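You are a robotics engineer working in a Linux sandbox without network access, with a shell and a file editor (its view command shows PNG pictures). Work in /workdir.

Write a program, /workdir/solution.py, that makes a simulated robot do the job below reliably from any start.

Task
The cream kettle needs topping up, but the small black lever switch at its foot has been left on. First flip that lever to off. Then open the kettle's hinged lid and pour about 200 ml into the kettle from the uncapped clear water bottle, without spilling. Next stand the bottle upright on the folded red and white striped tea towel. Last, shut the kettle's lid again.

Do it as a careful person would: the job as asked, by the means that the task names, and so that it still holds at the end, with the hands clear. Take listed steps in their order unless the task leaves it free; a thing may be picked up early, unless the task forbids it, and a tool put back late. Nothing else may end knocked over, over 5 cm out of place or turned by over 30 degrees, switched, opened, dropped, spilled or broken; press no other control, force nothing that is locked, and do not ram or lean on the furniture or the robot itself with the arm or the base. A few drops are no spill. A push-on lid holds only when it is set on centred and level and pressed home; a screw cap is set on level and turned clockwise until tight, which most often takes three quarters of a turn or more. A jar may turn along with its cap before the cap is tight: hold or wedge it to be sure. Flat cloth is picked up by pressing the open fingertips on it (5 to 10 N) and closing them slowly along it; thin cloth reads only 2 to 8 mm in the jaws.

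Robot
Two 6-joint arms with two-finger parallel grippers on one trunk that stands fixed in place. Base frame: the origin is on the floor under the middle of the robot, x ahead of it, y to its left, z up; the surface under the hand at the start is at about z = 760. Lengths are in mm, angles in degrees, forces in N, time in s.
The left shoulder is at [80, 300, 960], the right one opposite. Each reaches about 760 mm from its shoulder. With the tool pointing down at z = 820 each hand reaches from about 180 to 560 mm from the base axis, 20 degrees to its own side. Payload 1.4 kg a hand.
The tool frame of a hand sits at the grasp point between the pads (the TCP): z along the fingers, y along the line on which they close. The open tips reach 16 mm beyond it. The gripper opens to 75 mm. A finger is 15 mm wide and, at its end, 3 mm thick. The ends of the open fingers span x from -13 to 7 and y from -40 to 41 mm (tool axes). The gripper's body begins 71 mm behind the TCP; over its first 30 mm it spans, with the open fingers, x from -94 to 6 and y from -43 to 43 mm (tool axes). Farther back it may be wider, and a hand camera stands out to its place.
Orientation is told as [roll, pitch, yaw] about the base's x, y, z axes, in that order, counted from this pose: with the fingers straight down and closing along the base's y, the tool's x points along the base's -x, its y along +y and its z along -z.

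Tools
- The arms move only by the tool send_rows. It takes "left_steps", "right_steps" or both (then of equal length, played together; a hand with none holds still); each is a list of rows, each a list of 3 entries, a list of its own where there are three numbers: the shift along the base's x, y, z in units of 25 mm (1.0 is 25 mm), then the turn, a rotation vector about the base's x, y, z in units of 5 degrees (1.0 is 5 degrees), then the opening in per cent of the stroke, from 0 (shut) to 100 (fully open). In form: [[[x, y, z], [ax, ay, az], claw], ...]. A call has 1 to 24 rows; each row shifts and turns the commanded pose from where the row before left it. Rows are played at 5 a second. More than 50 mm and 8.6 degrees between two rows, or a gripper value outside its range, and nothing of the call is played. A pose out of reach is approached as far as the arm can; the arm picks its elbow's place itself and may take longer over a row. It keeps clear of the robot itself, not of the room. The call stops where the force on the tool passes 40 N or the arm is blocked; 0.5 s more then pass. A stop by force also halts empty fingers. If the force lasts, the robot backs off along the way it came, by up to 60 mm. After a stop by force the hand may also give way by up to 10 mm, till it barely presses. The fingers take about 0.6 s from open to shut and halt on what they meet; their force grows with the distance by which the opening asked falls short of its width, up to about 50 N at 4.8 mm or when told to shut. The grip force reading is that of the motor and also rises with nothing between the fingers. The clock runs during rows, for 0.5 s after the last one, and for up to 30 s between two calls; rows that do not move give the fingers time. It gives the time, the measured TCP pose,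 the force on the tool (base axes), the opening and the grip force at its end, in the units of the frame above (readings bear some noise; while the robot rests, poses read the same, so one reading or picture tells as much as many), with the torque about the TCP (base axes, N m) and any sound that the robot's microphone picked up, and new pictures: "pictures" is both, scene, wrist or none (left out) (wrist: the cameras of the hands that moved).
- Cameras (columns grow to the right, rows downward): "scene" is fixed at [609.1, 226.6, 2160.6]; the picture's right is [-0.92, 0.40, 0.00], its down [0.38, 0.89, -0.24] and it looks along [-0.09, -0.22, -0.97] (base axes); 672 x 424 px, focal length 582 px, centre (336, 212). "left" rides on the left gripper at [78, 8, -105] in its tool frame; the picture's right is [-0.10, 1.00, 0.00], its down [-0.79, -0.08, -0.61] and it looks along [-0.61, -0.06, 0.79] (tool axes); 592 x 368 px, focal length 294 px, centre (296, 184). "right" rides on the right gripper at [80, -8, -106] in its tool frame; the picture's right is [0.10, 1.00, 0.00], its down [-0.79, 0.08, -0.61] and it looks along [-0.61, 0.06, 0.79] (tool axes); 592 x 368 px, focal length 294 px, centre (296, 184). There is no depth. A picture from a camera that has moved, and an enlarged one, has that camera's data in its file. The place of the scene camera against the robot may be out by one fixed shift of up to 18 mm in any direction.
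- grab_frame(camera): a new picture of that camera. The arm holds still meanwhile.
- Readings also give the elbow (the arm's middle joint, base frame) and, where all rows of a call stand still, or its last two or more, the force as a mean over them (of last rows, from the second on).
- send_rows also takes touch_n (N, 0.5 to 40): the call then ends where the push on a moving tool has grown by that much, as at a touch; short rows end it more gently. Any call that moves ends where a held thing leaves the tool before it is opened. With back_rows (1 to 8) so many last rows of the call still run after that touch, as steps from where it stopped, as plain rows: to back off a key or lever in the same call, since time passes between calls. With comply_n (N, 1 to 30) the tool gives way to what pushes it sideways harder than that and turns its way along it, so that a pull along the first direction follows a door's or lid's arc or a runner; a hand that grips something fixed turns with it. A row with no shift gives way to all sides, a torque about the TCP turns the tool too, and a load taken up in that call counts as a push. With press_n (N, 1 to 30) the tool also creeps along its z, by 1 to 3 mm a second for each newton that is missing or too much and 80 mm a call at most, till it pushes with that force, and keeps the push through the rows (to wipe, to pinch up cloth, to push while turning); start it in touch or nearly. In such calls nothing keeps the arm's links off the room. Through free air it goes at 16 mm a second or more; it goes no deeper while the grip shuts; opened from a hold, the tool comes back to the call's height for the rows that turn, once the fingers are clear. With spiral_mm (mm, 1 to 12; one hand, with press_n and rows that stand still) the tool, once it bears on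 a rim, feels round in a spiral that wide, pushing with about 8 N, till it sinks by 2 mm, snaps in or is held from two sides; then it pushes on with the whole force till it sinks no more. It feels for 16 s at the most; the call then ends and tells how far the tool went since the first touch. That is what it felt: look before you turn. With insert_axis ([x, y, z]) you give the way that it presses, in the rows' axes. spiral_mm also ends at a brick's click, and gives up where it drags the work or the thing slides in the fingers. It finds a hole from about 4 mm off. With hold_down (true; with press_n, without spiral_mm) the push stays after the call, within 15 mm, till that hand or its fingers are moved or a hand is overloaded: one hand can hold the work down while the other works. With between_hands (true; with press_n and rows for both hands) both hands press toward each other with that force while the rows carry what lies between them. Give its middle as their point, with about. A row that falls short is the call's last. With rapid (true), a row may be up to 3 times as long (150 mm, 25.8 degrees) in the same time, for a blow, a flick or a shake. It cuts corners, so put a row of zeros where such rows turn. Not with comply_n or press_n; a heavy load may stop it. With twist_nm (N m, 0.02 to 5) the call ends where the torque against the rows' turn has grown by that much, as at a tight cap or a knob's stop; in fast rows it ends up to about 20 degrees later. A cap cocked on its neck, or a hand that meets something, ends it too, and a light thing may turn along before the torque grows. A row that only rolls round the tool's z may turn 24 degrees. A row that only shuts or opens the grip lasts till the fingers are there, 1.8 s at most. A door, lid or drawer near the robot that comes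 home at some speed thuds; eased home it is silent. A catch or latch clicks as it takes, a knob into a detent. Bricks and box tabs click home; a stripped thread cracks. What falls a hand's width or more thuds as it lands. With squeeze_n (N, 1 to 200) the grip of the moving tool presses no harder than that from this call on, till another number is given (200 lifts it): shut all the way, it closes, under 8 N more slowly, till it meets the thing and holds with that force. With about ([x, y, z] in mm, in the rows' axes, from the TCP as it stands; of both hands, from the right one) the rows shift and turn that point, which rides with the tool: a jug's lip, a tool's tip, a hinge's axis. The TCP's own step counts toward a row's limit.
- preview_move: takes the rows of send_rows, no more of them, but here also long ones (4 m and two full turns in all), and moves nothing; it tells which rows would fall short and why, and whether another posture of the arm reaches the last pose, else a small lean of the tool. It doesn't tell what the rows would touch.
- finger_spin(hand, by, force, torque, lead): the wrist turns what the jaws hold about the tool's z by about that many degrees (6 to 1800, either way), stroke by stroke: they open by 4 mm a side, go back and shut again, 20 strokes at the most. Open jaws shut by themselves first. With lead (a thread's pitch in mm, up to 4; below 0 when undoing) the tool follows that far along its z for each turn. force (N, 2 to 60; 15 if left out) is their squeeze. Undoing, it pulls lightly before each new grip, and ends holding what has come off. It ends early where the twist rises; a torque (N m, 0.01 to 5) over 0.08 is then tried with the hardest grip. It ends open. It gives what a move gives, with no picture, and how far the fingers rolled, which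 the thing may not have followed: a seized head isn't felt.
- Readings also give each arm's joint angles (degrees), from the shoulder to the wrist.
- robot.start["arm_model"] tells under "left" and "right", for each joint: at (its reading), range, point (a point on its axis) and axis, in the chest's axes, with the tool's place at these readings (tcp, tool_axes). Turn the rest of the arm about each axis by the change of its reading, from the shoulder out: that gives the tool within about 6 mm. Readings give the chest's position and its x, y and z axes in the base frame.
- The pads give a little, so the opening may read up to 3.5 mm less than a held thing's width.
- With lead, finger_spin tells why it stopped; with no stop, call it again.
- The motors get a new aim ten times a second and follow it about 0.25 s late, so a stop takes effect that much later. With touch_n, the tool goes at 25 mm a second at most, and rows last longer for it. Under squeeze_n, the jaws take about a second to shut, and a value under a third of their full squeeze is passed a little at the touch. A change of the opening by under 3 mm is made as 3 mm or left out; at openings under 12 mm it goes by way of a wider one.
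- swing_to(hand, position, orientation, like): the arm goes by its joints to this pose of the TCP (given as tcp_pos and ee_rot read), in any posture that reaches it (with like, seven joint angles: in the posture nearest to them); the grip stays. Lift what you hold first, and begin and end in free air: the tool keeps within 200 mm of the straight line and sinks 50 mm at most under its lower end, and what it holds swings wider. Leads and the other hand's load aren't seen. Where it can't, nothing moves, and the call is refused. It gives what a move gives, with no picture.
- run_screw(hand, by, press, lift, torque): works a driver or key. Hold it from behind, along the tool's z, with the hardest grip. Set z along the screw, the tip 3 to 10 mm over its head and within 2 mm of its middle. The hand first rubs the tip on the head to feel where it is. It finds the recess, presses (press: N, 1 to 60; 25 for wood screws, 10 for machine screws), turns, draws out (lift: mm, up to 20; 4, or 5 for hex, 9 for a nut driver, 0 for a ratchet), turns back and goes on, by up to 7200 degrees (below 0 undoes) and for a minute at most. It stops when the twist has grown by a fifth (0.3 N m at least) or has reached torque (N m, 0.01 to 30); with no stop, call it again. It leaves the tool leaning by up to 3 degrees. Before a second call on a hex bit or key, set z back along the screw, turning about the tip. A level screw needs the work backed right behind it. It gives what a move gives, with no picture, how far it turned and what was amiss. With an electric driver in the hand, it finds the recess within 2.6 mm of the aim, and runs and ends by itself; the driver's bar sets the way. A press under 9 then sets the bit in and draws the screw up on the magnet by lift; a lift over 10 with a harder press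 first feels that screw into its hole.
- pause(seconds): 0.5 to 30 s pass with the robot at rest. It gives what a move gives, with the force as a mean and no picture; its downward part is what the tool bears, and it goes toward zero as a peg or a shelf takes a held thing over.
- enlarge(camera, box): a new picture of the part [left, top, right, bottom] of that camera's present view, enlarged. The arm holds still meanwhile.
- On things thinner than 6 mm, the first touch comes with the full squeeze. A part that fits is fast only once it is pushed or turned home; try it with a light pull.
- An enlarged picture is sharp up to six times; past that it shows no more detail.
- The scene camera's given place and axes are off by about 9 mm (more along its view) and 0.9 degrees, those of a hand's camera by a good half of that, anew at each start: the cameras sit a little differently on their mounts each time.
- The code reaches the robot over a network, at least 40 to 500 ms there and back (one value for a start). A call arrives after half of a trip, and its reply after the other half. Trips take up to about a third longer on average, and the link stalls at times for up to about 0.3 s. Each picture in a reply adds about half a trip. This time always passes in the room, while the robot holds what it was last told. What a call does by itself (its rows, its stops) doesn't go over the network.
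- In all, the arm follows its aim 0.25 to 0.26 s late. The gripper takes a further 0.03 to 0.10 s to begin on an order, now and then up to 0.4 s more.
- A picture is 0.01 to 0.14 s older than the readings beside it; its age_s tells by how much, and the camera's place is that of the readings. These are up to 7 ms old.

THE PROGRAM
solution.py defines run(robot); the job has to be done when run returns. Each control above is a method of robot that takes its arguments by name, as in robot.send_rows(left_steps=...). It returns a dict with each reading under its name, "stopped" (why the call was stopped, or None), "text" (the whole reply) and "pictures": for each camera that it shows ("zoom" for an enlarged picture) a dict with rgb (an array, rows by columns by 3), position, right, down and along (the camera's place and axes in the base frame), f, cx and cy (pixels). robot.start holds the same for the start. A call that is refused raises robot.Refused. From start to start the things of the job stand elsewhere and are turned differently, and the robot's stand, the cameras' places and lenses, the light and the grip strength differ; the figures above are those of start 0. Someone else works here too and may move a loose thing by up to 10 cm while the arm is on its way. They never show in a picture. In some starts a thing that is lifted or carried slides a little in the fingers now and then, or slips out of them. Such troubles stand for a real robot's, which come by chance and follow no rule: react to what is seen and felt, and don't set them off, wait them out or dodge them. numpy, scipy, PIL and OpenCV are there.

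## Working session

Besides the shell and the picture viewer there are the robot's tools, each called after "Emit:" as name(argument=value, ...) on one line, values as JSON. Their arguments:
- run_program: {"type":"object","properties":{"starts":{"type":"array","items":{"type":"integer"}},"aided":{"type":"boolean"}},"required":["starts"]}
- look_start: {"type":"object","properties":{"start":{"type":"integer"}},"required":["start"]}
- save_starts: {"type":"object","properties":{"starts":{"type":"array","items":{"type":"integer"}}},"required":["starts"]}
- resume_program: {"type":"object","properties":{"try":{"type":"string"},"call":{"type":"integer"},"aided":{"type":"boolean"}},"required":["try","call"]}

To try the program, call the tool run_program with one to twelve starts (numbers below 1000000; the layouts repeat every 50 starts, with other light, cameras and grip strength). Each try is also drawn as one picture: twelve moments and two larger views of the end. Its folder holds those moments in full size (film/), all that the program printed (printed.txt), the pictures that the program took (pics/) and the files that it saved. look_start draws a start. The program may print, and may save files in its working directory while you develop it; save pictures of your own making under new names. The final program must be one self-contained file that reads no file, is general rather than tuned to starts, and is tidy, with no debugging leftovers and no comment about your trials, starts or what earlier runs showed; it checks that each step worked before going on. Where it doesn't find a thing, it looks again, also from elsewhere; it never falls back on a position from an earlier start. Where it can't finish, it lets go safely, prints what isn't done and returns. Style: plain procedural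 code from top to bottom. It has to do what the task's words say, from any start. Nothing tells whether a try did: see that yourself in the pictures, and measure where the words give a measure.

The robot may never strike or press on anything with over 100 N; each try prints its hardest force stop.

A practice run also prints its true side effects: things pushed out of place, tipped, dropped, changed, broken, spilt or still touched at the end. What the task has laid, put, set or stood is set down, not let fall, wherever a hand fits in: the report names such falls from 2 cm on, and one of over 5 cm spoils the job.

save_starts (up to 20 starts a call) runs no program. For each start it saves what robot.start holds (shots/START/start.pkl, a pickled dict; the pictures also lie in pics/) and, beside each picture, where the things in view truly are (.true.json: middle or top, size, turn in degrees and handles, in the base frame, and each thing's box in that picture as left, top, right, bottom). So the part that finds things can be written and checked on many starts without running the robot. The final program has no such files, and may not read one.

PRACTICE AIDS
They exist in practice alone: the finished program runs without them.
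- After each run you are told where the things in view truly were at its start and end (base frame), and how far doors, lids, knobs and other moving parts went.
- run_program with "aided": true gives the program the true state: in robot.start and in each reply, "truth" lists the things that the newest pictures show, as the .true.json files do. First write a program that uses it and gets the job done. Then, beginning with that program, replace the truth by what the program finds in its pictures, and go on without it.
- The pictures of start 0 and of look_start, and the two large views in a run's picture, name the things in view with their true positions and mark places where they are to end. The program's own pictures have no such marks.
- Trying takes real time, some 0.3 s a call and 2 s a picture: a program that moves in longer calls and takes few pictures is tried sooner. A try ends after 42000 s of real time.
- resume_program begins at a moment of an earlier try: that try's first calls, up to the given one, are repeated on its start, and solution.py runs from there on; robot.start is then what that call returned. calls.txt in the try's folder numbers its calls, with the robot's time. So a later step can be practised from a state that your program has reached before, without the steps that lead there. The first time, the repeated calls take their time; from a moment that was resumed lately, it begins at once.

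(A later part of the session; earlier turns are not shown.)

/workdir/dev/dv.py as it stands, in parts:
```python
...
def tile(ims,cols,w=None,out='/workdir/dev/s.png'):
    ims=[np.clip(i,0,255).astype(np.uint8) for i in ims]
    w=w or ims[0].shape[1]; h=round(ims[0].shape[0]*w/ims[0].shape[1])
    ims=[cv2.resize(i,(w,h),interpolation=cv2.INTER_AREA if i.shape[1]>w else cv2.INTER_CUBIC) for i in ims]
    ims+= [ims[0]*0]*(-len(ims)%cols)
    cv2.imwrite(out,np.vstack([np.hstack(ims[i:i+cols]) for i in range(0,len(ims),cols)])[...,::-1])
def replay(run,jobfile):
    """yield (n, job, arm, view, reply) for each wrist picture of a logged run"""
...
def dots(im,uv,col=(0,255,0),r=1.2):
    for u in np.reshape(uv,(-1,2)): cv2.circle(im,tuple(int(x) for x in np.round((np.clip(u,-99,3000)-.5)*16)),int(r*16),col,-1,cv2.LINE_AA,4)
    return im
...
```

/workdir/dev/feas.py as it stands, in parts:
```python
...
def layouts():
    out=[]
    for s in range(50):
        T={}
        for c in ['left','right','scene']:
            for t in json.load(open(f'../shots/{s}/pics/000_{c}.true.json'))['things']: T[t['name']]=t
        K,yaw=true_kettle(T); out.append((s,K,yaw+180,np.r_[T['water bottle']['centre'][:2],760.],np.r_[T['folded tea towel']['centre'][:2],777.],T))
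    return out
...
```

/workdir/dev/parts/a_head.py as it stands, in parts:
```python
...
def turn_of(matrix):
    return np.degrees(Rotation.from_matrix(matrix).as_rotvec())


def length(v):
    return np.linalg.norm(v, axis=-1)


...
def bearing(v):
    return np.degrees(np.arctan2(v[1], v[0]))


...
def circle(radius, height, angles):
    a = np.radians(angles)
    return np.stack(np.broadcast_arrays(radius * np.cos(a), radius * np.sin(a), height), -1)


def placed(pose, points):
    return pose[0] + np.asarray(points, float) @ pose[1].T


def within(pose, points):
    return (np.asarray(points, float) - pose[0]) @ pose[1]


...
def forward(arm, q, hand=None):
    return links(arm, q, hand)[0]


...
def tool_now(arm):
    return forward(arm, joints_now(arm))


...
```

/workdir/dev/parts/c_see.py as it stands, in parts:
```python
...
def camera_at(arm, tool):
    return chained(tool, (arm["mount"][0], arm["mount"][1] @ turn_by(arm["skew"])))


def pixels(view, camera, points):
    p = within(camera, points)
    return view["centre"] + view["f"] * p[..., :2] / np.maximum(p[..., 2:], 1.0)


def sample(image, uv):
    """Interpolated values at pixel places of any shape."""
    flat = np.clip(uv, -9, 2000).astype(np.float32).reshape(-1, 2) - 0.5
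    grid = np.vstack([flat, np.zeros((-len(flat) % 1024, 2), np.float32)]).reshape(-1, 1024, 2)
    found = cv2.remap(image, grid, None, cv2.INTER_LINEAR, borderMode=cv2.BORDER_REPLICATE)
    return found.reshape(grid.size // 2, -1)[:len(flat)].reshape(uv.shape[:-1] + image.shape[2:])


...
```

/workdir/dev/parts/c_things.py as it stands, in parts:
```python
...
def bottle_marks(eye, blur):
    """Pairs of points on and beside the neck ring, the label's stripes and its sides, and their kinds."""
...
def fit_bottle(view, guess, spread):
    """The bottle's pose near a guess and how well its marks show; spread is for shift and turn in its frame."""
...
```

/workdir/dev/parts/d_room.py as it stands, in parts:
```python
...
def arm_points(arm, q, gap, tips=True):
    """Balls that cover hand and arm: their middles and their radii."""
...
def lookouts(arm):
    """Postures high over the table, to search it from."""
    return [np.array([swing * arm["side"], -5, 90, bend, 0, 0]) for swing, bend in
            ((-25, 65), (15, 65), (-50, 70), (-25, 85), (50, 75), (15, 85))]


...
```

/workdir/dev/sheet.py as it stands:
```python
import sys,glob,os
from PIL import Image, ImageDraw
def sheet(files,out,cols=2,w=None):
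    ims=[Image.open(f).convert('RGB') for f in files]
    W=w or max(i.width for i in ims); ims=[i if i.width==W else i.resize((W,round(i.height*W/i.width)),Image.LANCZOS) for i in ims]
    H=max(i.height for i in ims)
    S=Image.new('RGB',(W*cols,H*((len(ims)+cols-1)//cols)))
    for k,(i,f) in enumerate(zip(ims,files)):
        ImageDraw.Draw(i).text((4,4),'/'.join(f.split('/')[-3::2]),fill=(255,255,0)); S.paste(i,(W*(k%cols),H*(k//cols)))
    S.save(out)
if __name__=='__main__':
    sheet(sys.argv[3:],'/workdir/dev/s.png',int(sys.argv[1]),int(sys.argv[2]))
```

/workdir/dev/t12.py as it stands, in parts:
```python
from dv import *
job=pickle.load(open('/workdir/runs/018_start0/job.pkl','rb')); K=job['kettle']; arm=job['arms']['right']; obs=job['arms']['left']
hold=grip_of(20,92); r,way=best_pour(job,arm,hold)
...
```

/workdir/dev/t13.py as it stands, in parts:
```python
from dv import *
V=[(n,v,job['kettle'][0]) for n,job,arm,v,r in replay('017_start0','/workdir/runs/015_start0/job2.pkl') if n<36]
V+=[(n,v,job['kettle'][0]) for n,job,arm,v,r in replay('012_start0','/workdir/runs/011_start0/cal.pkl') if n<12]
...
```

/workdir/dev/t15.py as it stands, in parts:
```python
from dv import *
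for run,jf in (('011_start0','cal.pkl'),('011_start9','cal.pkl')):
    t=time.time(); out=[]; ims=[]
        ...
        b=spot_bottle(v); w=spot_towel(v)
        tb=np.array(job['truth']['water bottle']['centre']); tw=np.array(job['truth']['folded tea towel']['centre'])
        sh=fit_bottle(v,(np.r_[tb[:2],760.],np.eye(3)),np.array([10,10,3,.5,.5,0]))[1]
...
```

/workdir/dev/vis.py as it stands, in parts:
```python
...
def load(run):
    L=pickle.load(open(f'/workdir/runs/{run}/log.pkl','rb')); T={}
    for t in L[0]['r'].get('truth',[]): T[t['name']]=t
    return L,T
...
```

```bash
cd /workdir; cat runs/015_start0/solution.py 2>/dev/null; cat runs/015_start0/out.txt | head -60; python3 -c "
import pickle,numpy as np
LY=pickle.load(open('dev/layouts.pkl','rb'))
for s,K,hd,B,Tw,T in LY: print(s,K[:2].round(),hd,B[:2].round(),Tw[:2].round(),end=' | ' if s%2==0 else '\n')
"
```

```text
import sys; sys.path.insert(0,'/workdir/dev')
from dv import *
def body(robot):
    job=restore(robot,'/workdir/runs/013_start0/job.pkl'); job['reply']=robot.start
    T=lambda n:robot.truth[n]['now']
    K=job['kettle']; arm=job['arms']['right']
    def tr(n='kettle lid'): look(job,arm); print('    ',n,T(n),robot.truth['kettle']['centre'],robot.truth['kettle']['tilt'],robot.truth['kettle']['yaw'])
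    def kp(ang,lead=0,h=15,pitch=3,back=0,up=0,at=(-6,0,-6)):
        axes=ry(-lead)@pointing(-90+h,pitch)
        return backed(chained(job['kettle'],chained(lid_frame(ang),(KNOB+up*UP-axes@at,axes))),back)
    Z=np.zeros(3)
    set_fingers(job,arm,40); p=kp(0); glide(job,arm,p,6); settle(job,arm,p); say(job,arm,'at',p)
    look(job,arm); look_closely(job,arm,placed(K,KNOB),35)
    set_fingers(job,arm,0); say(job,arm,'grip',p)
    for lead,f in ((0,1.5),(4,1.5),(8,1.5),(12,1.5),(16,1.5),(20,1.5),(24,2),(28,2.5),(32,3),(36,3.5)):
        p=kp(0,lead); glide(job,arm,p,8,push=K[1]@[.7,0,f]); say(job,arm,f'L{lead}',p); tr(); look_closely(job,arm,placed(K,KNOB),35)
        print('       offset',arm['aim'][0]-read_pose(job['reply'],'right')[0],turn_of(arm['aim'][1]@read_pose(job['reply'],'right')[1].T),inverse(arm,arm['aim'],WRIST_TO_TCP)-arm['read']-arm['sag'])
        if T('kettle lid')>2.5 or arm['gap']<5 or robot.truth['kettle']['tilt']>4: break
    a=T('kettle lid'); glide(job,arm,kp(a,lead-a),8,push=Z); say(job,arm,'relax',kp(a,lead-a)); tr()
    if a<2.5 or arm['gap']<5: return
    l0=lead-a; a0=a
    for b in (20,35,50,60,70,78,84):
        if b<a: continue
        follow(job,arm,solved(arm,[kp(x,l0*(84-x)/(84-a0)) for x in np.linspace(a,b,4)[1:]]),10,push=Z); a=b; say(job,arm,f'a{a}',kp(a)); tr()
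        if arm['gap']<5 or robot.truth['kettle']['tilt']>3: return
    dump(job,'job2.pkl')
    for b in (84,76,68,60,52,44,36):
        follow(job,arm,solved(arm,[kp(x) for x in np.linspace(a,b,4)[1:]]),10,push=Z); a=b; say(job,arm,f'a{a}',kp(a)); tr()
        set_fingers(job,arm,44); robot.pause(seconds=1); tr()
        if abs(T('kettle lid')-a)>20: break
        set_fingers(job,arm,0)
def run(robot): harness(robot,body)
  4  365.2 r at         [710.4 -99.  987.7] err [ 0.2 -0.7 -0. ] [ 0.1  0.  -0.2] F [-1.5 -0.7 -0.2] T [0.01, -0.06, 0.01] gap 39.8 0.1
  7  367.5 r grip       [710.5 -97.9 988. ] err [0.4 0.4 0.3] [-0.1 -0.   0.1] F [-4.6 -1.5  0.9] T [-0.1, 0.03, -0.03] gap 22.1 49.9
  8  369.2 r L0         [710.2 -96.5 988.8] err [0.  1.8 1.1] [-0.  -0.1  0.3] F [-2.5 -1.1  0.1] T [-0.1, 0.12, 0.02] gap 22.1 49.8
     kettle lid 0.0 [702.0, -141.0, 874.0] 0 -90.0
       offset [ 0.7  5.6 10.8] [ 1.2 -1.7  1.1] [ 0.2 -0.5 -0.3 -1.7  0.5  0.5]
 11  371.6 r L4         [709.8 -94.6 992.8] err [-0.4  3.3  5. ] [-0.5 -1.   0.3] F [0.4 0.6 2. ] T [-0.31, 0.24, -0.16] gap 22.1 50.2
     kettle lid 3.2 [702.0, -140.0, 874.0] 0 -91.0
       offset [0.  4.8 3.8] [ 1.6 -0.7  1.2] [ 0.1 -0.1 -0.  -1.5  0.8  1.2]
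 14  373.9 r relax      [710.1 -97.8 992.5] err [-0.   1.4  0.6] [-0.5 -1.  -0.1] F [ 0.1  1.1 -0.1] T [-0.17, -0.2, -0.26] gap 22.1 50.2
     kettle lid 3.2 [702.0, -140.0, 874.0] 0 -91.0
 16  378.0 r a20        [ 711.5 -107.3 1011.8] err [ 1.2  1.2 -0.4] [-0.1 -0.7  0. ] F [2.6 1.9 0.3] T [-0.15, -0.05, -0.23] gap 22.1 49.8
     kettle lid 19.6 [703.0, -141.0, 874.0] 0 -90.0
 18  381.8 r a35        [ 710.5 -120.5 1027.4] err [ 0.1  0.7 -0. ] [-0.1 -0.7  0.3] F [2.  0.7 0. ] T [-0.09, -0.18, -0.13] gap 22.1 50.3
     kettle lid 34.9 [703.0, -141.0, 874.0] 0 -90.0
 20  385.6 r a50        [ 710.2 -137.9 1039.7] err [-0.5 -0.4  0.8] [-0.1 -0.2  0.3] F [-3.5 -1.2  2.1] T [-0.09, 0.06, 0.13] gap 22.1 50.3
     kettle lid 50.1 [703.0, -141.0, 874.0] 0 -90.0
 22  388.6 r a60        [ 710.5 -150.3 1045.1] err [-0.3 -0.5  1.1] [-0.1 -0.5  0.1] F [-3.8 -0.9  0.5] T [-0.12, -0.11, -0.11] gap 22.1 50.0
     kettle lid 60.0 [703.0, -141.0, 874.0] 0 -90.0
 24  391.6 r a70        [ 710.6 -162.8 1047.8] err [-0.4 -0.1  0.9] [-0.7 -0.4  0.3] F [3.1 0.6 1.4] T [-0.1, -0.12, 0.08] gap 22.1 49.8
     kettle lid 69.4 [703.0, -142.0, 874.0] 0 -90.0
 26  394.2 r a78        [ 710.3 -173.9 1048.9] err [-0.8 -0.6  1.3] [-0.5 -0.4 -0. ] F [ 0.4 -0.1 -0.6] T [-0.07, -0.34, 0.04] gap 22.1 49.7
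     kettle lid 77.6 [703.0, -142.0, 874.0] 0 -90.0
 28  396.6 r a84        [ 710.1 -180.6 1048.1] err [-1.1  0.7  1. ] [-1.9 -0.4  0. ] F [1.5 0.3 2.7] T [-0.4, 0.21, -0.03] gap 22.1 50.0
     kettle lid 82.0 [703.0, -142.0, 874.0] 0 -90.0
 30  398.0 r a84        [ 710.2 -180.6 1048.2] err [-1.   0.7  1.1] [-1.9 -0.4  0. ] F [-2.   0.4  2.1] T [-0.33, -0.04, -0.12] gap 22.1 50.3
     kettle lid 82.0 [703.0, -142.0, 874.0] 0 -90.0
     kettle lid 82.0 [703.0, -142.0, 874.0] 0 -90.0
 36  406.0 r a76        [ 710.4 -171.2 1047.6] err [-0.6 -0.5  0. ] [ 0.9 -0.7  0.2] F [-1.8 -0.5 -0.8] T [0.04, 0.09, 0.01] gap 22.1 49.9
     kettle lid 75.2 [703.0, -142.0, 874.0] 0 -90.0
     kettle lid 75.1 [703.0, -142.0, 874.0] 0 -90.0
 42  413.9 r a68        [ 709.8 -159.7 1046.7] err [-1.2  0.4  0.2] [ 0.5 -0.6  0.2] F [ 0.1 -0.7  0.5] T [0.05, -0.07, 0.04] gap 22.1 50.5
     kettle lid 67.1 [703.0, -142.0, 874.0] 0 -90.0
     kettle lid 2.8 [703.0, -142.0, 874.0] 0 -90.0
calls 46 real 83 cpu 1
0 [ 700. -110.] 90.0 [534. 203.] [ 405. -193.] | 1 [ 650. -110.] 90.0 [401.  95.] [ 386. -161.]
2 [ 650. -110.] 90.0 [426. 171.] [352. -23.] | 3 [467. 452.] 135.0 [161. 554.] [234. 209.]
4 [650. -10.] 90.0 [381. 254.] [355. -71.] | 5 [ 650. -110.] 90.0 [504. 159.] [ 326. -114.]
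6 [650. -60.] 90.0 [379. 222.] [353. -75.] | 7 [700. -60.] 90.0 [422. 118.] [365. -66.]
8 [700. -60.] 90.0 [453. 167.] [418. -34.] | 9 [ 600. -110.] 90.0 [352. 111.] [323. -99.]
10 [ 650. -110.] 90.0 [349.  73.] [ 380. -121.] | 11 [700. -60.] 90.0 [429. 187.] [404. -97.]
12 [650. -10.] 90.0 [500. 289.] [371. -29.] | 13 [ 600. -110.] 90.0 [410. 216.] [310. -40.]
14 [650. -60.] 90.0 [425.  92.] [ 336. -122.] | 15 [600. -60.] 90.0 [417. 238.] [ 274. -114.]
16 [650. -10.] 90.0 [395. 207.] [379. -32.] | 17 [644. 134.] 135.0 [284. 148.] [ 513. -127.]
18 [650. -60.] 90.0 [362.  99.] [ 337. -141.] | 19 [600. -60.] 90.0 [400. 181.] [ 298. -163.]
20 [ 700. -110.] 90.0 [541. 182.] [ 381. -154.] | 21 [700. -60.] 90.0 [526. 251.] [413. -44.]
22 [650. -60.] 90.0 [360. 181.] [393.  -7.] | 23 [700. -60.] 90.0 [478. 167.] [368.   2.]
24 [650. -10.] 90.0 [355. 248.] [379. -12.] | 25 [600. -60.] 90.0 [450. 229.] [ 336. -104.]
26 [ 650. -110.] 90.0 [354.  46.] [ 371. -162.] | 27 [650. -10.] 90.0 [342. 215.] [344. -23.]
28 [ 650. -110.] 90.0 [421. 159.] [360. -92.] | 29 [650. -60.] 90.0 [409. 198.] [377. -42.]
30 [ 700. -110.] 90.0 [541. 144.] [ 414. -161.] | 31 [650. -10.] 90.0 [393. 130.] [356. -95.]
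32 [714.  63.] 135.0 [329.  54.] [ 448. -115.] | 33 [650. -10.] 90.0 [421. 238.] [344. -10.]
34 [600. -60.] 90.0 [341. 224.] [279. -79.] | 35 [ 700. -110.] 90.0 [525. 198.] [368. -31.]
36 [ 700. -110.] 90.0 [539. 119.] [ 369. -169.] | 37 [600. -60.] 90.0 [297.  89.] [ 330. -128.]
38 [650. -60.] 90.0 [413. 151.] [ 357. -108.] | 39 [ 650. -110.] 90.0 [387.  62.] [ 336. -107.]
40 [650. -60.] 90.0 [352. 175.] [327. -82.] | 41 [ 600. -110.] 90.0 [305.  48.] [ 289. -130.]
42 [650. -60.] 90.0 [493. 240.] [397.  54.] | 43 [600. -10.] 90.0 [431. 211.] [304. -61.]
44 [714.  63.] 135.0 [327.  53.] [ 479. -142.] | 45 [714.  63.] 135.0 [354. -28.] [ 493. -165.]
46 [700. -60.] 90.0 [520. 255.] [ 397. -107.] | 47 [ 650. -110.] 90.0 [415.  -6.] [ 327. -175.]
48 [700. -60.] 90.0 [457. 166.] [ 396. -118.] | 49 [600. -60.] 90.0 [401. 110.] [301. -85.]
```

```bash
cd /workdir/dev; cat > t16.py <<'EOF'
from dv import *
ims=[]
for run,jf in (('021_start0','/workdir/runs/018_start0/job.pkl'),('017_start0','/workdir/runs/015_start0/job2.pkl')):
    try:
        for n,job,arm,v,r in replay(run,jf):
            if len(ims)<4 and run[:3]=='021' or (run[:3]=='017' and len(ims)<9):
                im=np.ascontiguousarray(cv2.resize(v['rgb'],(592,368)).astype(np.uint8))
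                cv2.putText(im,f"{run[:3]} {n} {arm['hand']}",(5,20),0,.6,(0,255,0),2); ims.append(im)
    except Exception as e: print(e)
tile(ims,3,500)
EOF
python3 t16.py
```

```text
(no output)
```

View /workdir/dev/s.png

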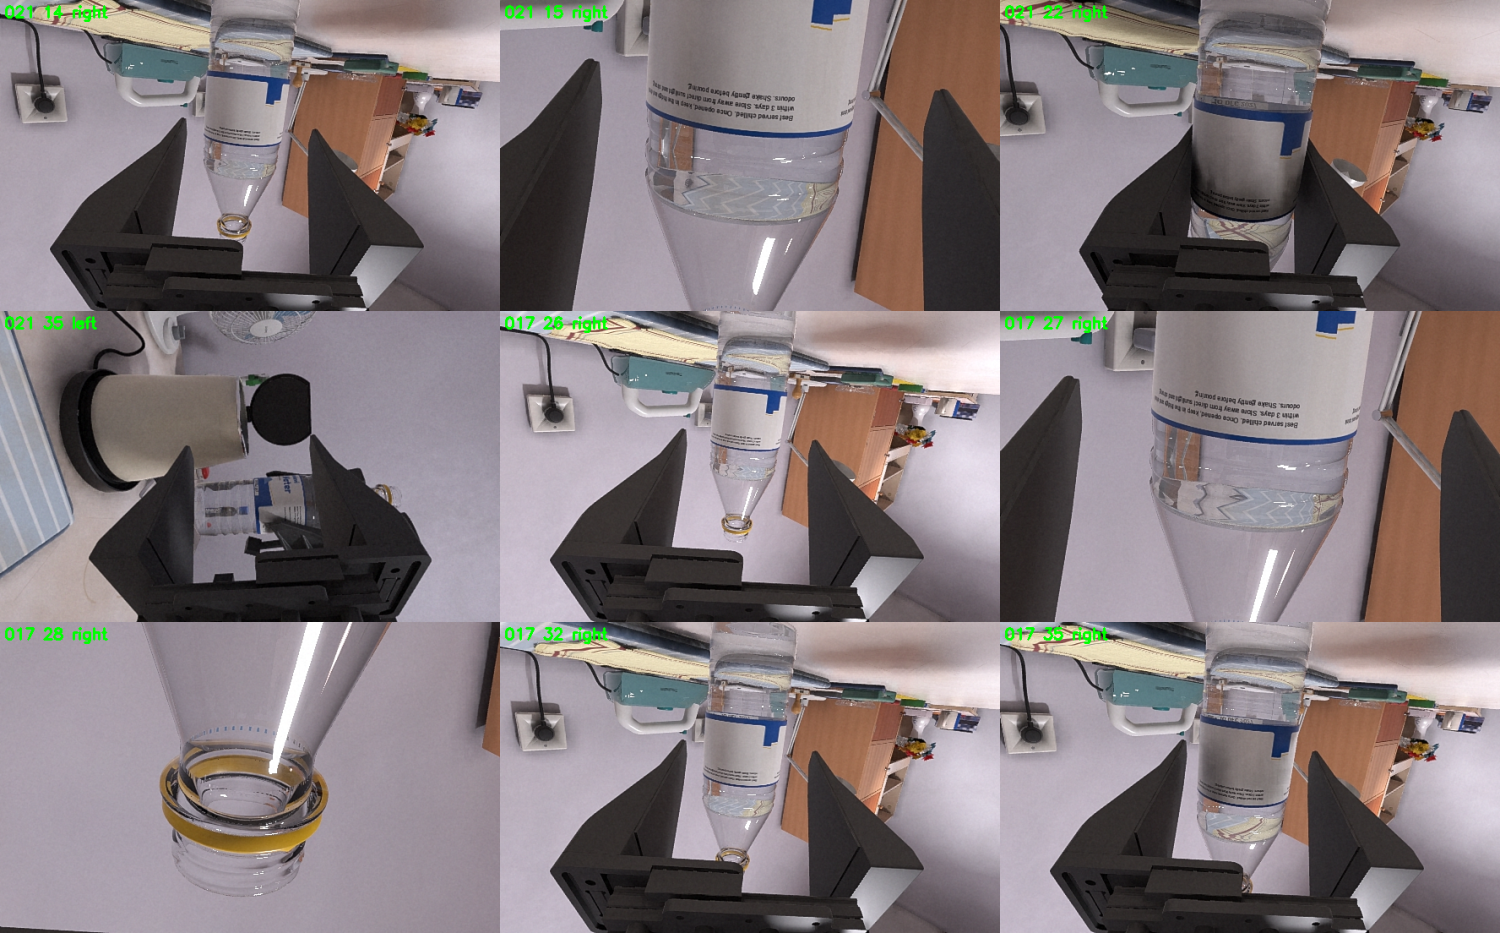

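```bash
cd /workdir/dev; cat > t17.py <<'EOF'
from dv import *
ims=[]
for run,jf,ns in (('021_start0','/workdir/runs/018_start0/job.pkl',(14,22)),('017_start0','/workdir/runs/015_start0/job2.pkl',(26,32,35))):
        for n,job,arm,v,r in replay(run,jf):
            if n in ns:
                tb=np.array(job['truth']['water bottle']['centre']); B=np.r_[tb[:2],760.]
                for off in ((0,0,0),(8,-8,3),(-10,5,-4)):
                    t=time.time()
                    pose,sh=fit_bottle(v,(B+off,np.eye(3)),np.array([8,8,4,.5,.5,0]))
                    print(run,n,pose[0]-B,within(tool_now(arm),placed(pose,[0,0,92])),turn_of(pose[1]),np.round(sh*100),round(time.time()-t,2))
                im=np.ascontiguousarray(v['rgb'].astype(np.uint8))
                on,be,k=bottle_marks(within(pose,v['camera'][0]),.8)
                dots(im,pixels(v,v['camera'],placed(pose,on)),r=.8); dots(im,pixels(v,v['camera'],placed(pose,be)),(255,0,0),r=.8)
                ims.append(im[:300,170:420])
tile(ims,5,370)
EOF
python3 t17.py
```

```text
021_start0 14 [12.8 11.9  5.2] [-24.6   1.1  84. ] [0. 0. 0.] [ 0. 59. 28. 46.] 0.05
021_start0 14 [ 2.3 -2.7  5.4] [-18.9  -1.9  67.4] [-0.1  0.1  0. ] [ 0. 63. -1. 79.] 0.04
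021_start0 14 [ 2.6 -2.1  5.4] [-19.1  -1.9  68.1] [-0.1  0.1  0. ] [ 0. 63. -1. 79.] 0.04
021_start0 22 [10.5  5.9  5.1] [-11.    0.1   2.7] [-0.1  0.2  0. ] [ 0. 44. 47. 28.] 0.04
021_start0 22 [10.4  5.9  5.1] [-11.1   0.1   2.7] [-0.1  0.2  0. ] [ 0. 45. 47. 26.] 0.04
021_start0 22 [10.6  6.   5.2] [-11.1   0.1   2.8] [-0.1  0.1  0. ] [ 0. 44. 46. 25.] 0.04
017_start0 26 [8.1 6.8 4.6] [-32.1   1.9 101.2] [0.  0.2 0. ] [ 15.  60. -20.  49.] 0.04
017_start0 26 [8.6 6.7 4.7] [-32.2   1.6 101.3] [0.  0.2 0. ] [ 16.  61. -20.  47.] 0.04
017_start0 26 [8.2 6.5 4.6] [-32.1   1.8 101.2] [-0.   0.3  0. ] [ 16.  60. -21.  49.] 0.04
017_start0 32 [ 4.3 -2.2  4.7] [-32.7  -2.   63.9] [ 0.  -0.1  0. ] [ 0. 58. -2. 78.] 0.04
017_start0 32 [ 4.2 -2.   4.8] [-32.8  -2.   64.2] [0.  0.1 0. ] [ 0. 58. -2. 79.] 0.04
017_start0 32 [ 3.8 -2.5  4.6] [-32.4  -2.1  63.7] [-0.   0.1  0. ] [ 0. 57. -2. 78.] 0.05
017_start0 35 [ 3.4 -0.9  4.5] [-20.7  -0.6  31. ] [ 0. -0.  0.] [ 0. 53. -1. 86.] 0.05
017_start0 35 [ 3.6 -1.   4.5] [-20.8  -0.7  31.1] [-0.1 -0.1  0. ] [ 0. 53. -1. 86.] 0.04
017_start0 35 [ 3.2 -1.1  4.5] [-20.6  -0.6  30.8] [0. 0. 0.] [ 0. 52. -1. 86.] 0.04
```

View /workdir/dev/s.png

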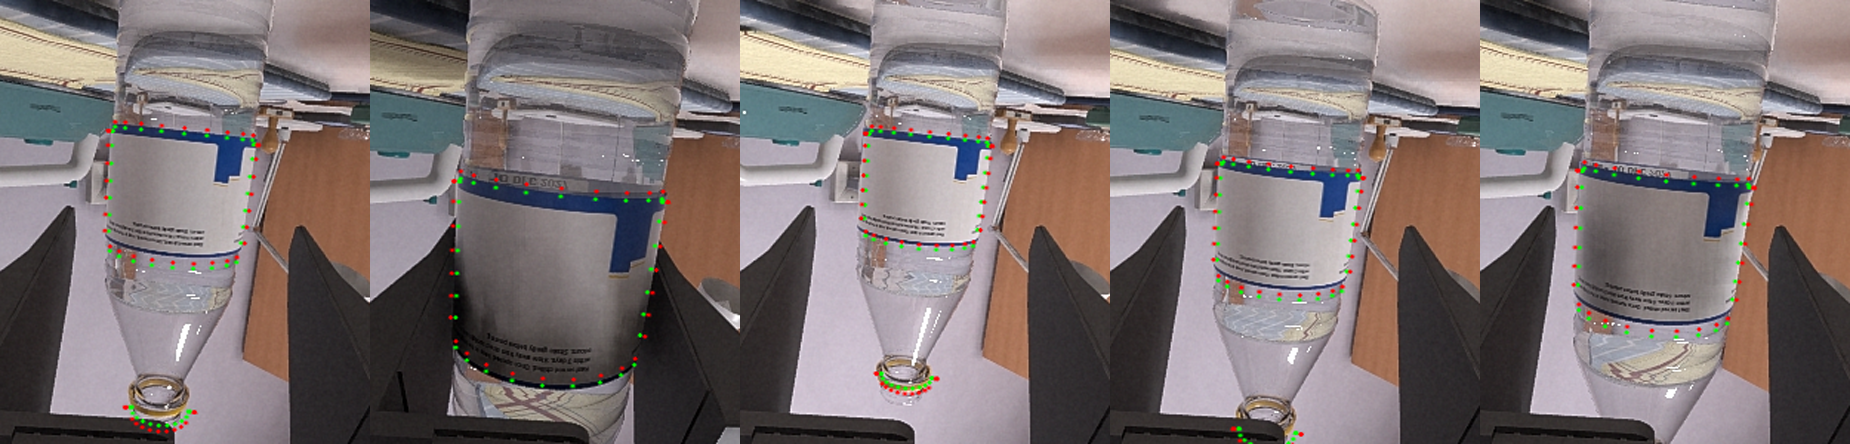

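```bash
cd /workdir/dev; cat > t18.py <<'EOF'
from dv import *
ims=[]
for run,jf in (('011_start0','cal.pkl'),('011_start9','cal.pkl'),('021_start0','/workdir/runs/018_start0/job.pkl'),('017_start0','/workdir/runs/015_start0/job2.pkl')):
    for n,job,arm,v,r in replay(run,jf):
        if run[:3]=='021' and n>14 or run[:3]=='017' and n>32: break
        if 'water bottle' not in job['truth']: continue
        tb=np.array(job['truth']['water bottle']['centre']); B=np.r_[tb[:2],760.]
        if sample(v['free'],pixels(v,v['camera'],B+[[0,0,60],[0,0,110]])).min()<.5: continue
        eye=v['camera'][0]-B; a=bearing(eye)+np.linspace(-50,50,41); z=np.arange(-5,130,.25)
        P=B+circle(32.2,z[:,None],a[None]); uv=pixels(v,v['camera'],P)
        bl=np.percentile(sample(-v['yellow'],uv),20,axis=1)
        def cen(lo,hi,f,z=z):
            m=(z>lo)&(z<hi); w=np.maximum(f[m]-(f[m].max()+np.median(f[m]))/2,0); return round((w*z[m]).sum()/w.sum(),1),round(float(f[m].max()),2)
        z2=np.arange(180,215,.25); ye=np.percentile(sample(v['yellow'],pixels(v,v['camera'],B+circle(16,z2[:,None],a[None]))),40,axis=1)
        print(run[:3],n,arm['hand'][0],'dist',round(length(eye-100*UP)),'elev',round(bearing([length(eye[:2]),eye[2]-90])),'f',round(v['f']),cen(45,80,bl),cen(98,125,bl),cen(180,215,ye,z2))
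EOF
python3 t18.py
```

```text
011 21 l dist 382 elev 64 f 294 (np.float64(57.7), 0.01) (np.float64(123.8), 0.02) (np.float64(199.3), 0.18)
011 95 r dist 572 elev 13 f 294 (np.float64(60.1), 0.02) (np.float64(111.2), 0.06) (np.float64(196.2), 0.54)
011 99 r dist 426 elev 19 f 294 (np.float64(63.4), 0.24) (np.float64(111.2), 0.12) (np.float64(197.8), 0.68)
011 131 r dist 459 elev 6 f 294 (np.float64(63.8), 0.24) (np.float64(110.9), 0.1) (np.float64(197.9), 0.32)
011 15 l dist 351 elev 73 f 294 (np.float64(54.1), 0.0) (np.float64(100.9), -0.0) (np.float64(194.2), 0.55)
011 29 l dist 381 elev 55 f 294 (np.float64(57.0), 0.09) (np.float64(106.0), 0.02) (np.float64(187.4), -0.03)
011 49 l dist 367 elev 72 f 294 (np.float64(64.7), 0.04) (np.float64(114.9), -0.0) (np.float64(198.9), 0.2)
011 66 l dist 391 elev 72 f 294 (np.float64(56.6), 0.09) (np.float64(101.3), 0.0) (np.float64(193.0), 0.37)
011 101 r dist 489 elev 27 f 294 (np.float64(63.3), 0.15) (np.float64(113.9), 0.08) (np.float64(198.3), 0.71)
011 105 r dist 464 elev 26 f 294 (np.float64(64.7), 0.2) (np.float64(115.9), 0.09) (np.float64(199.5), 0.72)
011 107 r dist 473 elev 21 f 294 (np.float64(64.1), 0.23) (np.float64(112.0), 0.17) (np.float64(199.1), 0.75)
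011 120 r dist 446 elev 37 f 294 (np.float64(63.6), 0.14) (np.float64(110.8), 0.06) (np.float64(205.7), -0.0)
011 131 r dist 481 elev 16 f 294 (np.float64(63.7), 0.29) (np.float64(111.1), 0.09) (np.float64(198.4), 0.66)
011 147 r dist 472 elev 13 f 294 (np.float64(64.4), 0.27) (np.float64(112.8), 0.14) (np.float64(199.2), 0.6)
021 14 r dist 205 elev -7 f 294 (np.float64(64.4), 0.51) (np.float64(110.8), 0.17) (np.float64(197.7), 0.2)
017 26 r dist 230 elev -7 f 294 (np.float64(64.0), 0.49) (np.float64(110.5), 0.18) (np.float64(197.2), 0.31)
017 32 r dist 208 elev -11 f 294 (np.float64(63.7), 0.47) (np.float64(110.6), 0.1) (np.float64(193.7), 0.01)
```

```bash
cd /workdir; cut -c1-900 runs/021_start0/out.txt; cat runs/021_start0/printed.txt | tail -20
```

```text
WEIGH empty 7 [ 16.8  -9.4  13.5 -10.5  15.5 -14.4  15. ] mean 1.65 per N 11.44 Fz [-1.3  2.1 -3.2  1.4 -2.4  2.3 -2. ] -0.30
 13  448.3 r pre        [484.8 153.5 862.6] err [-0.8  0.8 -0.3] [ 0.1  0.  -0. ] F [-3.2 -3.2  0.1] T [0.04, -0.05, -0.06] gap 74.9 0.1
{'name': 'water bottle', 'centre': [534.0, 203.0, 866.0], 'size': [64.0, 64.0, 213.0], 'yaw': 98.0, 'tilt': 0, 'foot_top_z': [760.0, 973.0]}
 17  452.0 r b40        [511.2 177.3 849.3] err [0.5 0.3 1.4] [ 0.2 -0.   0.1] F [-4.3 -3.4  1.3] T [0.0, -0.05, 0.0] gap 74.9 0.0
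 18  454.1 r b0         [540.5 204.6 848.4] err [ 1.  -0.1  0.4] [-0.1  0.  -0.2] F [-4.5 -5.8  1.5] T [0.06, 0.0, -0.02] gap 74.9 0.0
 21  462.3 r grip       [540.2 204.6 847.7] err [ 0.7 -0.2 -0.3] [-0.1  0.  -0. ] F [-4.5 -3.6  1.6] T [-0.03, 0.07, -0.03] gap 57.4 17.5
{'name': 'water bottle', 'centre': [534.0, 203.0, 866.0], 'size': [64.0, 64.0, 213.0], 'yaw': 98.0, 'tilt': 0, 'foot_top_z': [760.0, 973.0]}
 23  467.7 r lift       [537.5 201.  875.3] err [ -2.   -3.8 -17.7] [-1.4  1.4  0.1] F [-1.4 -1.3 -7.2] T [0.09, -0.06, 0.02] gap 57.4 17.1
 25  470.9 r lift       [538.7 204.6 891.3] err [-0.8 -0.2 -1.7] [-0.3  0.2 -0.1] F [ 7.1  6.7 -6.6] T [-0.09, 0.1, 0.03] gap 57.4 17.5
 26  475.6 r p0         [630.5  14.2 998.7] err [0.1 2.9 0.2] [ 0.1 -0.5  0.6] F [ 0.8  1.1 -4.9] T [0.09, -0.09, -0.04] gap 57.4 17.2
 26  475.6 r p0         [630.5  14.2 998.7] err [0.1 2.9 0.2] [ 0.1 -0.5  0.6] F [ 0.8  1.1 -4.9] T [0.09, -0.09, -0.04] gap 57.4 17.2
WEIGH full 31 [67.1 40.9 69.9 40.8 69. ] mean 55.16 per N 11.33 Fz [-6.1 -3.5 -6.9 -2.9 -6.4] -4.95
[ -4.2  57.9  73.7 -40.7 -64.2  90.9] 10.467307355425788
dumped 34
 37  503.7 r t60        [ 631.6    7.8 1027.8] err [-0.8 -0.5 11.7] [-0.1 -1.2 -0.3] F [-3.4 -1.3 -4.1] T [-0.06, -0.12, -0.08] gap 57.6 18.4
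      tilt 59.3 lip [ 23.5  15.3 322.5]
 39  511.0 r t72        [ 627.5   15.  1035. ] err [-0.3 -0.1  5.4] [-0.2 -0.4 -0.2] F [ 1.2  1.4 -1.9] T [-0.07, 0.02, -0.02] gap 57.6 17.9
      tilt 71.6 lip [ 24.   13.9 304.9]
 41  513.6 r t75        [ 626.2   15.4 1035.3] err [-1.  -0.7  2. ] [-0.2 -0.1  0.1] F [ 0.9  0.7 -2.1] T [-0.1, 0.05, -0.04] gap 57.6 17.9
      tilt 74.8 lip [ 23.7  13.9 298.5]
 43  516.1 r t78        [ 626.9   16.9 1037.5] err [0.2 0.1 0.5] [-0.   0.   0.1] F [-1.  -0.2 -2.1] T [-0.03, 0.06, -0.02] gap 57.6 18.1
      tilt 78.0 lip [ 24.3  12.7 293.8]
 46  518.9 r t81        [ 626.4   18.9 1041.7] err [-0.   1.6  1.1] [ 0.3 -0.5  0.3] F [ 7.6  2.6 -3.3] T [-0.04, 0.07, -0.04] gap 57.6 18.5
      tilt 81.0 lip [ 26.1  12.5 291.7]
 48  521.1 r t83        [ 626.7   17.6 1042.1] err [ 0.4  0.1 -1. ] [ 0.  -0.   0.1] F [ 0.9 -0.4 -3.4] T [-0.04, -0.05, 0.05] gap 57.6 18.5
      tilt 83.0 lip [ 24.3  12.6 287.8]
 54  527.2 r t83        [ 626.9   17.  1042.4] err [ 0.6 -0.4 -0.7] [ 0.1  0.  -0. ] F [ 3.8  0.8 -3.5] T [-0.1, -0.03, -0.02] gap 57.6 17.4
      tilt 83.1 lip [ 23.7  12.6 287.9]
 57  539.4 r t0         [629.7   7.9 975.5] err [ -0.8  -3.3 -23. ] [-0.4  2.6 -0.5] F [ 2.5  1.4 -4.9] T [0.05, -0.03, 0.03] gap 57.4 17.2
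      tilt 2.7 lip [108.5  64.7 340.3]
WEIGH after 64 [55.4 28.1 56.7 30.3 56.8] mean 42.96 per N 11.49 Fz [-4.2 -2.3 -4.4 -1.3 -5.9] -3.47
dumped 67
real [(0, 0), (1, 2), (2, 2), (3, 2), (4, 2), (5, 2), (6, 2), (7, 2), (8, 1), (9, 2), (10, 1), (11, 1), (12, 1), (13, 1), (14, 1), (15, 1), (16, 2), (17, 1), (18, 2), (19, 4), (20, 2), (21, 2), (22, 1), (23, 7), (24, 3), (25, 2), (26, 7), (27, 3), (28, 3), (29, 3), (30, 3), (31, 3), (32, 2), (33, 6), (34, 3), (35, 1), (36, 7), (37, 7), (38, 6), (39, 123), (40, 11), (41, 140), (42, 11), (43, 226), (44, 32), (45, 49), (46, 443), (47, 39), (48, 432), (49, 41), (50, 63), (51, 828), (52, 39), (53, 63), (54, 291), (55, 390), (56, 8), (57, 8), (58, 4), (59, 2), (60, 4), (61, 4), (62, 4), (63, 5), (64, 4), (65, 2), (66, 1), (67, 1)]
calls 67 real 3366 cpu 3
```

```bash
cd /workdir; cat runs/011_start0/solution.py; cut -c1-200 runs/011_start0/out.txt | head -70; python3 - <<'EOF'
import pickle,numpy as np
LY=pickle.load(open('dev/layouts.pkl','rb'))
for i in (0,3,17,32):
    s,K,hd,B,Tw,T=LY[i]
    print(s,K,[(k,[int(x) for x in v['centre']],[int(x) for x in v['size']]) for k,v in T.items() if 'centre' in v and 'kettle' not in k])
EOF
```

```text
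import sys; sys.path.insert(0,'/workdir/dev')
from dv import *
def body(robot):
    job=new_job(robot)
    job['kettle']=true_kettle(robot.truth); job['bottle']=np.r_[robot.truth['water bottle']['centre'][:2],760.]
    rng=np.random.default_rng(1)
    for arm in job['arms'].values():
        glide(job,arm,shifted(tool_now(arm),115*UP),40); park(job,arm)
    for arm in job['arms'].values():
        n=0
        while n<30:
            eye=np.r_[arm['root'][:2],0]+circle(rng.uniform(130,560),rng.uniform(880,1250),rng.uniform(-60,60))
            tg=placed(job['kettle'],[0,0,110])+rng.normal(0,15,3)
            q=inverse(arm,pose_seeing(arm,eye,tg,rng.uniform(-95,95)))
            if leeway(q)<5 or not 240<length(eye-tg)<520: continue
            hand=arm_points(arm,q,STROKE)[0][:-6]
            if hand[:,1].min()<job['kettle'][0][1]-270 or hand[:,1].max()>400 or clearance(job,arm,q)<45: continue
            if route(job,arm,joints_now(arm),q) is None: continue
            travel(job,arm,q); look(job,arm); n+=1
        measure_mount(arm); park(job,arm)
    dump(job)
def run(robot): harness(robot,body)
calls 143 real 295 cpu 4Traceback (most recent call last):
  File "<stdin>", line 5, in <module>
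KeyError: 'size'
```

```bash
cd /workdir; python3 - <<'EOF'
import pickle,numpy as np
LY=pickle.load(open('dev/layouts.pkl','rb'))
for i in (0,3,17,32):
    s,K,hd,B,Tw,T=LY[i]
    print(s,K,'; '.join(f"{k} {[int(x) for x in v['centre']]} {[int(x) for x in v.get('size',[])]}" for k,v in T.items() if 'centre' in v and 'kettle' not in k))
EOF
python3 dev/sheet.py 3 500 shots/3/pics/*scene.png shots/17/pics/*scene.png shots/32/pics/*scene.png 2>&1 | tail -1; ls shots/3 shots/3/pics
```

```text
0 [ 700.  -109.6  760. ] water bottle [534, 203, 866] [64, 64, 213]; folded tea towel [405, -193, 768] [158, 164, 17]; lid [400, -500, 913] [66, 65, 26]; coffee jar [400, -500, 841] [80, 80, 163]; dial [530, -450, 808] []; kitchen timer [530, -450, 777] [62, 62, 34]; teaspoon [590, -220, 767] [140, 29, 14]; sponge [640, -510, 776] []; mobile phone [625, 575, 765] [71, 9, 146]; table ironing board [765, 250, 768] [480, 300, 16]; creased handkerchief [768, 247, 777] []
3 [466.79684707 452.20315293 760.        ] water bottle [161, 554, 866] [64, 64, 213]; folded tea towel [234, 209, 768] [158, 164, 17]; teaspoon [467, 297, 767] [140, 29, 14]; lid [530, -35, 913] [66, 65, 26]; coffee jar [530, -35, 841] [80, 80, 163]; dial [587, 92, 808] []; kitchen timer [587, 92, 777] [62, 62, 34]; sponge [707, 127, 776] []; spray bottle trigger [769, 240, 985] []; spray bottle [799, 219, 895] [111, 58, 270]
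17 [643.79684707 134.20315293 760.        ] water bottle [284, 148, 866] [64, 64, 213]; folded tea towel [513, -127, 768] [158, 164, 17]; creased handkerchief [439, 435, 777] []; table ironing board [435, 435, 768] [480, 300, 16]; lid [636, -212, 766] [32, 32, 13]; coffee jar [707, -354, 841] [80, 80, 163]; dial [764, -226, 808] []; kitchen timer [764, -226, 777] [62, 62, 34]; teaspoon [643, -21, 767] [140, 29, 14]; iron cord [722, 510, 777] []
32 [713.79684707  63.20315293 760.        ] water bottle [329, 54, 866] [64, 64, 213]; folded tea towel [448, -115, 768] [158, 164, 17]; creased handkerchief [510, 364, 777] []; table ironing board [506, 364, 768] [480, 300, 16]; mobile phone [177, 495, 765] [71, 9, 146]; lid [778, -424, 913] [66, 65, 26]; iron heat dial [583, 640, 853] []; iron [573, 650, 850] [280, 115, 151]; coffee jar [778, -424, 841] [80, 80, 163]; teaspoon [714, -92, 767] [140, 29, 14]; grey charging lead [350, 695, 782] []; silicone iron rest [573, 651, 767] [310, 140, 14]
shots/3:
pics
start.pkl

shots/3/pics:
000_left.json
000_left.png
000_left.true.json
000_right.json
000_right.png
000_right.true.json
000_scene.json
000_scene.png
000_scene.true.json
```

View /workdir/dev/s.png

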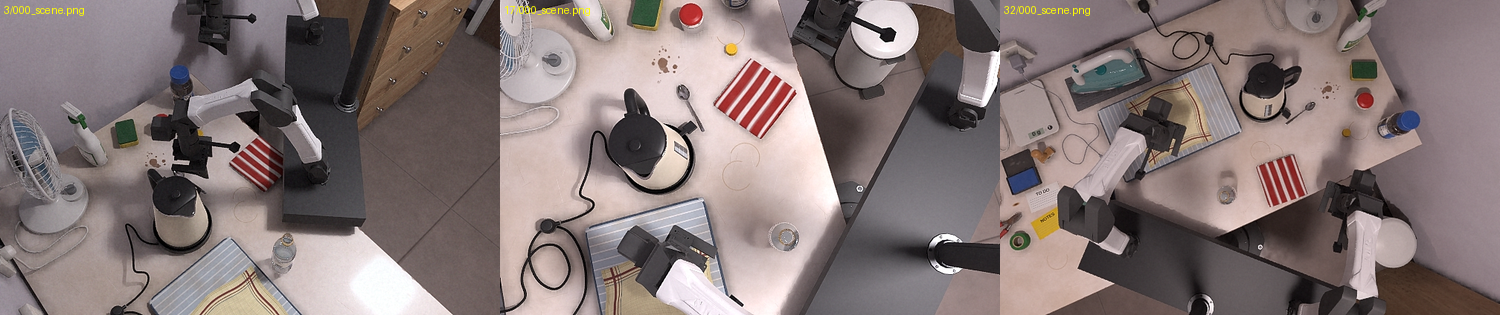

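```bash
cd /workdir; python3 - <<'EOF'
import pickle,numpy as np
L=pickle.load(open('runs/021_start0/log.pkl','rb'))
T={}
for n,(name,kw,r) in enumerate(L):
    for t in r.get('truth',[]): T[t['name']]=(n,t)
for k,v in T.items():
    if 'kettle' in k or 'bottle' in k: print(v)
print(L[30][2]['text']); print(L[30][2].keys())
EOF
cat runs/021_start0/printed.txt; python3 - <<'EOF'
import sys; sys.path.insert(0,'/workdir/dev')
from dv import *
job=pickle.load(open('/workdir/runs/018_start0/job.pkl','rb')); arm=job['arms']['right']
for q in [PARKED]+lookouts(arm):
    P=arm_points(arm,q,75)[0]; c=camera_at(arm,forward(arm,q)); print(q,P[:-6].min(0),P[:-6].max(0),c[0],c[1][:,2]*100)
EOF
```

```text
(67, {'name': 'kettle switch', 'centre': [606.0, -166.0, 798.0], 'handles': [[602.0, -169.0, 802.0]], 'moves': 'turns', 'axis': [0.5, -0.87, 0.0], 'pivot': [640.0, -147.0, 798.0], 'now': 0.0, 'shut_open': [0.0, 14.0]})
(67, {'name': 'kettle lid', 'centre': [703.0, -164.0, 1032.0], 'handles': [[703.0, -185.0, 1052.0]], 'moves': 'turns', 'axis': [1.0, 0.0, 0.0], 'pivot': [703.0, -172.0, 975.0], 'now': 81.9, 'shut_open': [0.0, 82.0]})
(67, {'name': 'water bottle', 'centre': [622.0, 14.0, 1035.0], 'size': [64.0, 64.0, 213.0], 'yaw': 88.0, 'tilt': 3, 'foot_top_z': [926.0, 1143.0]})
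(67, {'name': 'kettle', 'centre': [703.0, -142.0, 874.0], 'size': [219.0, 156.0, 196.0], 'yaw': -90.0, 'tilt': 0, 'foot_top_z': [776.0, 972.0], 'handles': [[703.0, -235.0, 889.0]]})
(67, {'name': 'kettle base', 'centre': [700.0, -110.0, 771.0], 'size': [179.0, 179.0, 23.0], 'yaw': -90.0, 'tilt': 0, 'foot_top_z': [760.0, 783.0]})
(67, {'name': 'kettle cord', 'centre': [863.0, -109.0, 791.0], 'corners': [[963.0, -16.0, 783.0], [923.0, -20.0, 774.0], [792.0, -110.0, 768.0], [827.0, -214.0, 791.0]], 'top_z': 822.0})
(67, {'name': 'kettle plug', 'centre': [990.0, -15.0, 781.0], 'size': [36.0, 45.0, 46.0], 'yaw': -88.0, 'tilt': 16, 'foot_top_z': [753.0, 809.0]})
t: 484.7
left_tcp_pos: [508.7, 203.2, 1017.5]
left_ee_rot: [14.2, -59.7, -74.7]
left_ft_force: [-2.3, -0.6, -1.1]
left_mean force: [-3.24, 0.06, -0.63]
left_wrist_torque: [0.06, 0.09, 0.07]
left_finger_gap: 74.9
left_finger_force: 0.1
left_joint angles: [-0.8, 12.6, 0.0, 97.1, 27.8, 41.4, -47.5]
left_elbow: [137.9, 301.1, 1217.7]
right_tcp_pos: [625.2, 8.7, 1001.1]
right_ee_rot: [2.5, -69.3, 33.1]
right_ft_force: [-0.5, 0.0, -2.6]
right_mean force: [-1.67, -0.47, -2.91]
right_wrist_torque: [0.0, -0.04, 0.01]
right_finger_gap: 57.4
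right_finger_force: 17.2
right_joint angles: [26.6, 39.2, 0.0, 72.9, -1.2, 81.5, -2.3]
right_elbow: [227.0, -215.9, 1165.0]
right joints allow a turn about the tool's z of: [120.0, -110.0]
chest position: [0.3, -0.1, 959.8]
chest axes: [[1.0, 0.0, -0.0001], [0.0, 1.0, 0.0], [0.0001, 0.0, 1.0]]
dict_keys(['stopped', 'text', 't', 'left_tcp_pos', 'left_ee_rot', 'left_ft_force', 'left_mean force', 'left_wrist_torque', 'left_finger_gap', 'left_finger_force', 'left_joint angles', 'left_elbow', 'right_tcp_pos', 'right_ee_rot', 'right_ft_force', 'right_mean force', 'right_wrist_torque', 'right_finger_gap', 'right_finger_force', 'right_joint angles', 'right_elbow', "right joints allow a turn about the tool's z of", 'chest position', 'chest axes', 'truth', 'pictures', 'real'])
[  0. -15.  95.  80.   0.   0.] [ 150.3 -367.4 1060.4] [ 351.  -232.4 1226.6] [ 170.3 -307.1 1153.9] [ 84.    5.8 -54. ]
[25. -5. 90. 65.  0.  0.] [ 204.9 -250.7 1058.9] [ 422.4  -83.  1227.8] [ 237.9 -224.9 1131.3] [ 81.   44.2 -38.6]
[-15.  -5.  90.  65.   0.   0.] [ 219.5 -460.5 1058.9] [ 433.4 -307.6 1227.8] [ 244.5 -356.8 1131.3] [ 90.4 -18.2 -38.6]
[50. -5. 90. 70.  0.  0.] [ 141.3 -195.9 1052.4] [ 341.    16.8 1220.7] [ 179.9 -168.2 1135.7] [ 52.3  71.4 -46.5]
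[25. -5. 90. 85.  0.  0.] [ 155.9 -273.6 1044.6] [ 375.6 -104.8 1203.1] [ 186.7 -248.8 1156.4] [ 64.   36.3 -67.8]
[-50.  -5.  90.  75.   0.   0.] [ 132.5 -607.1 1047.9] [ 333.1 -393.2 1214.1] [ 159.7 -429.9 1141.4] [ 58.4 -60.6 -54. ]
[-15.  -5.  90.  85.   0.   0.] [ 167.2 -447.1 1044.6] [ 383.5 -291.2 1203.1] [ 189.9 -342.2 1156.4] [ 72.3 -13.3 -67.8]
```

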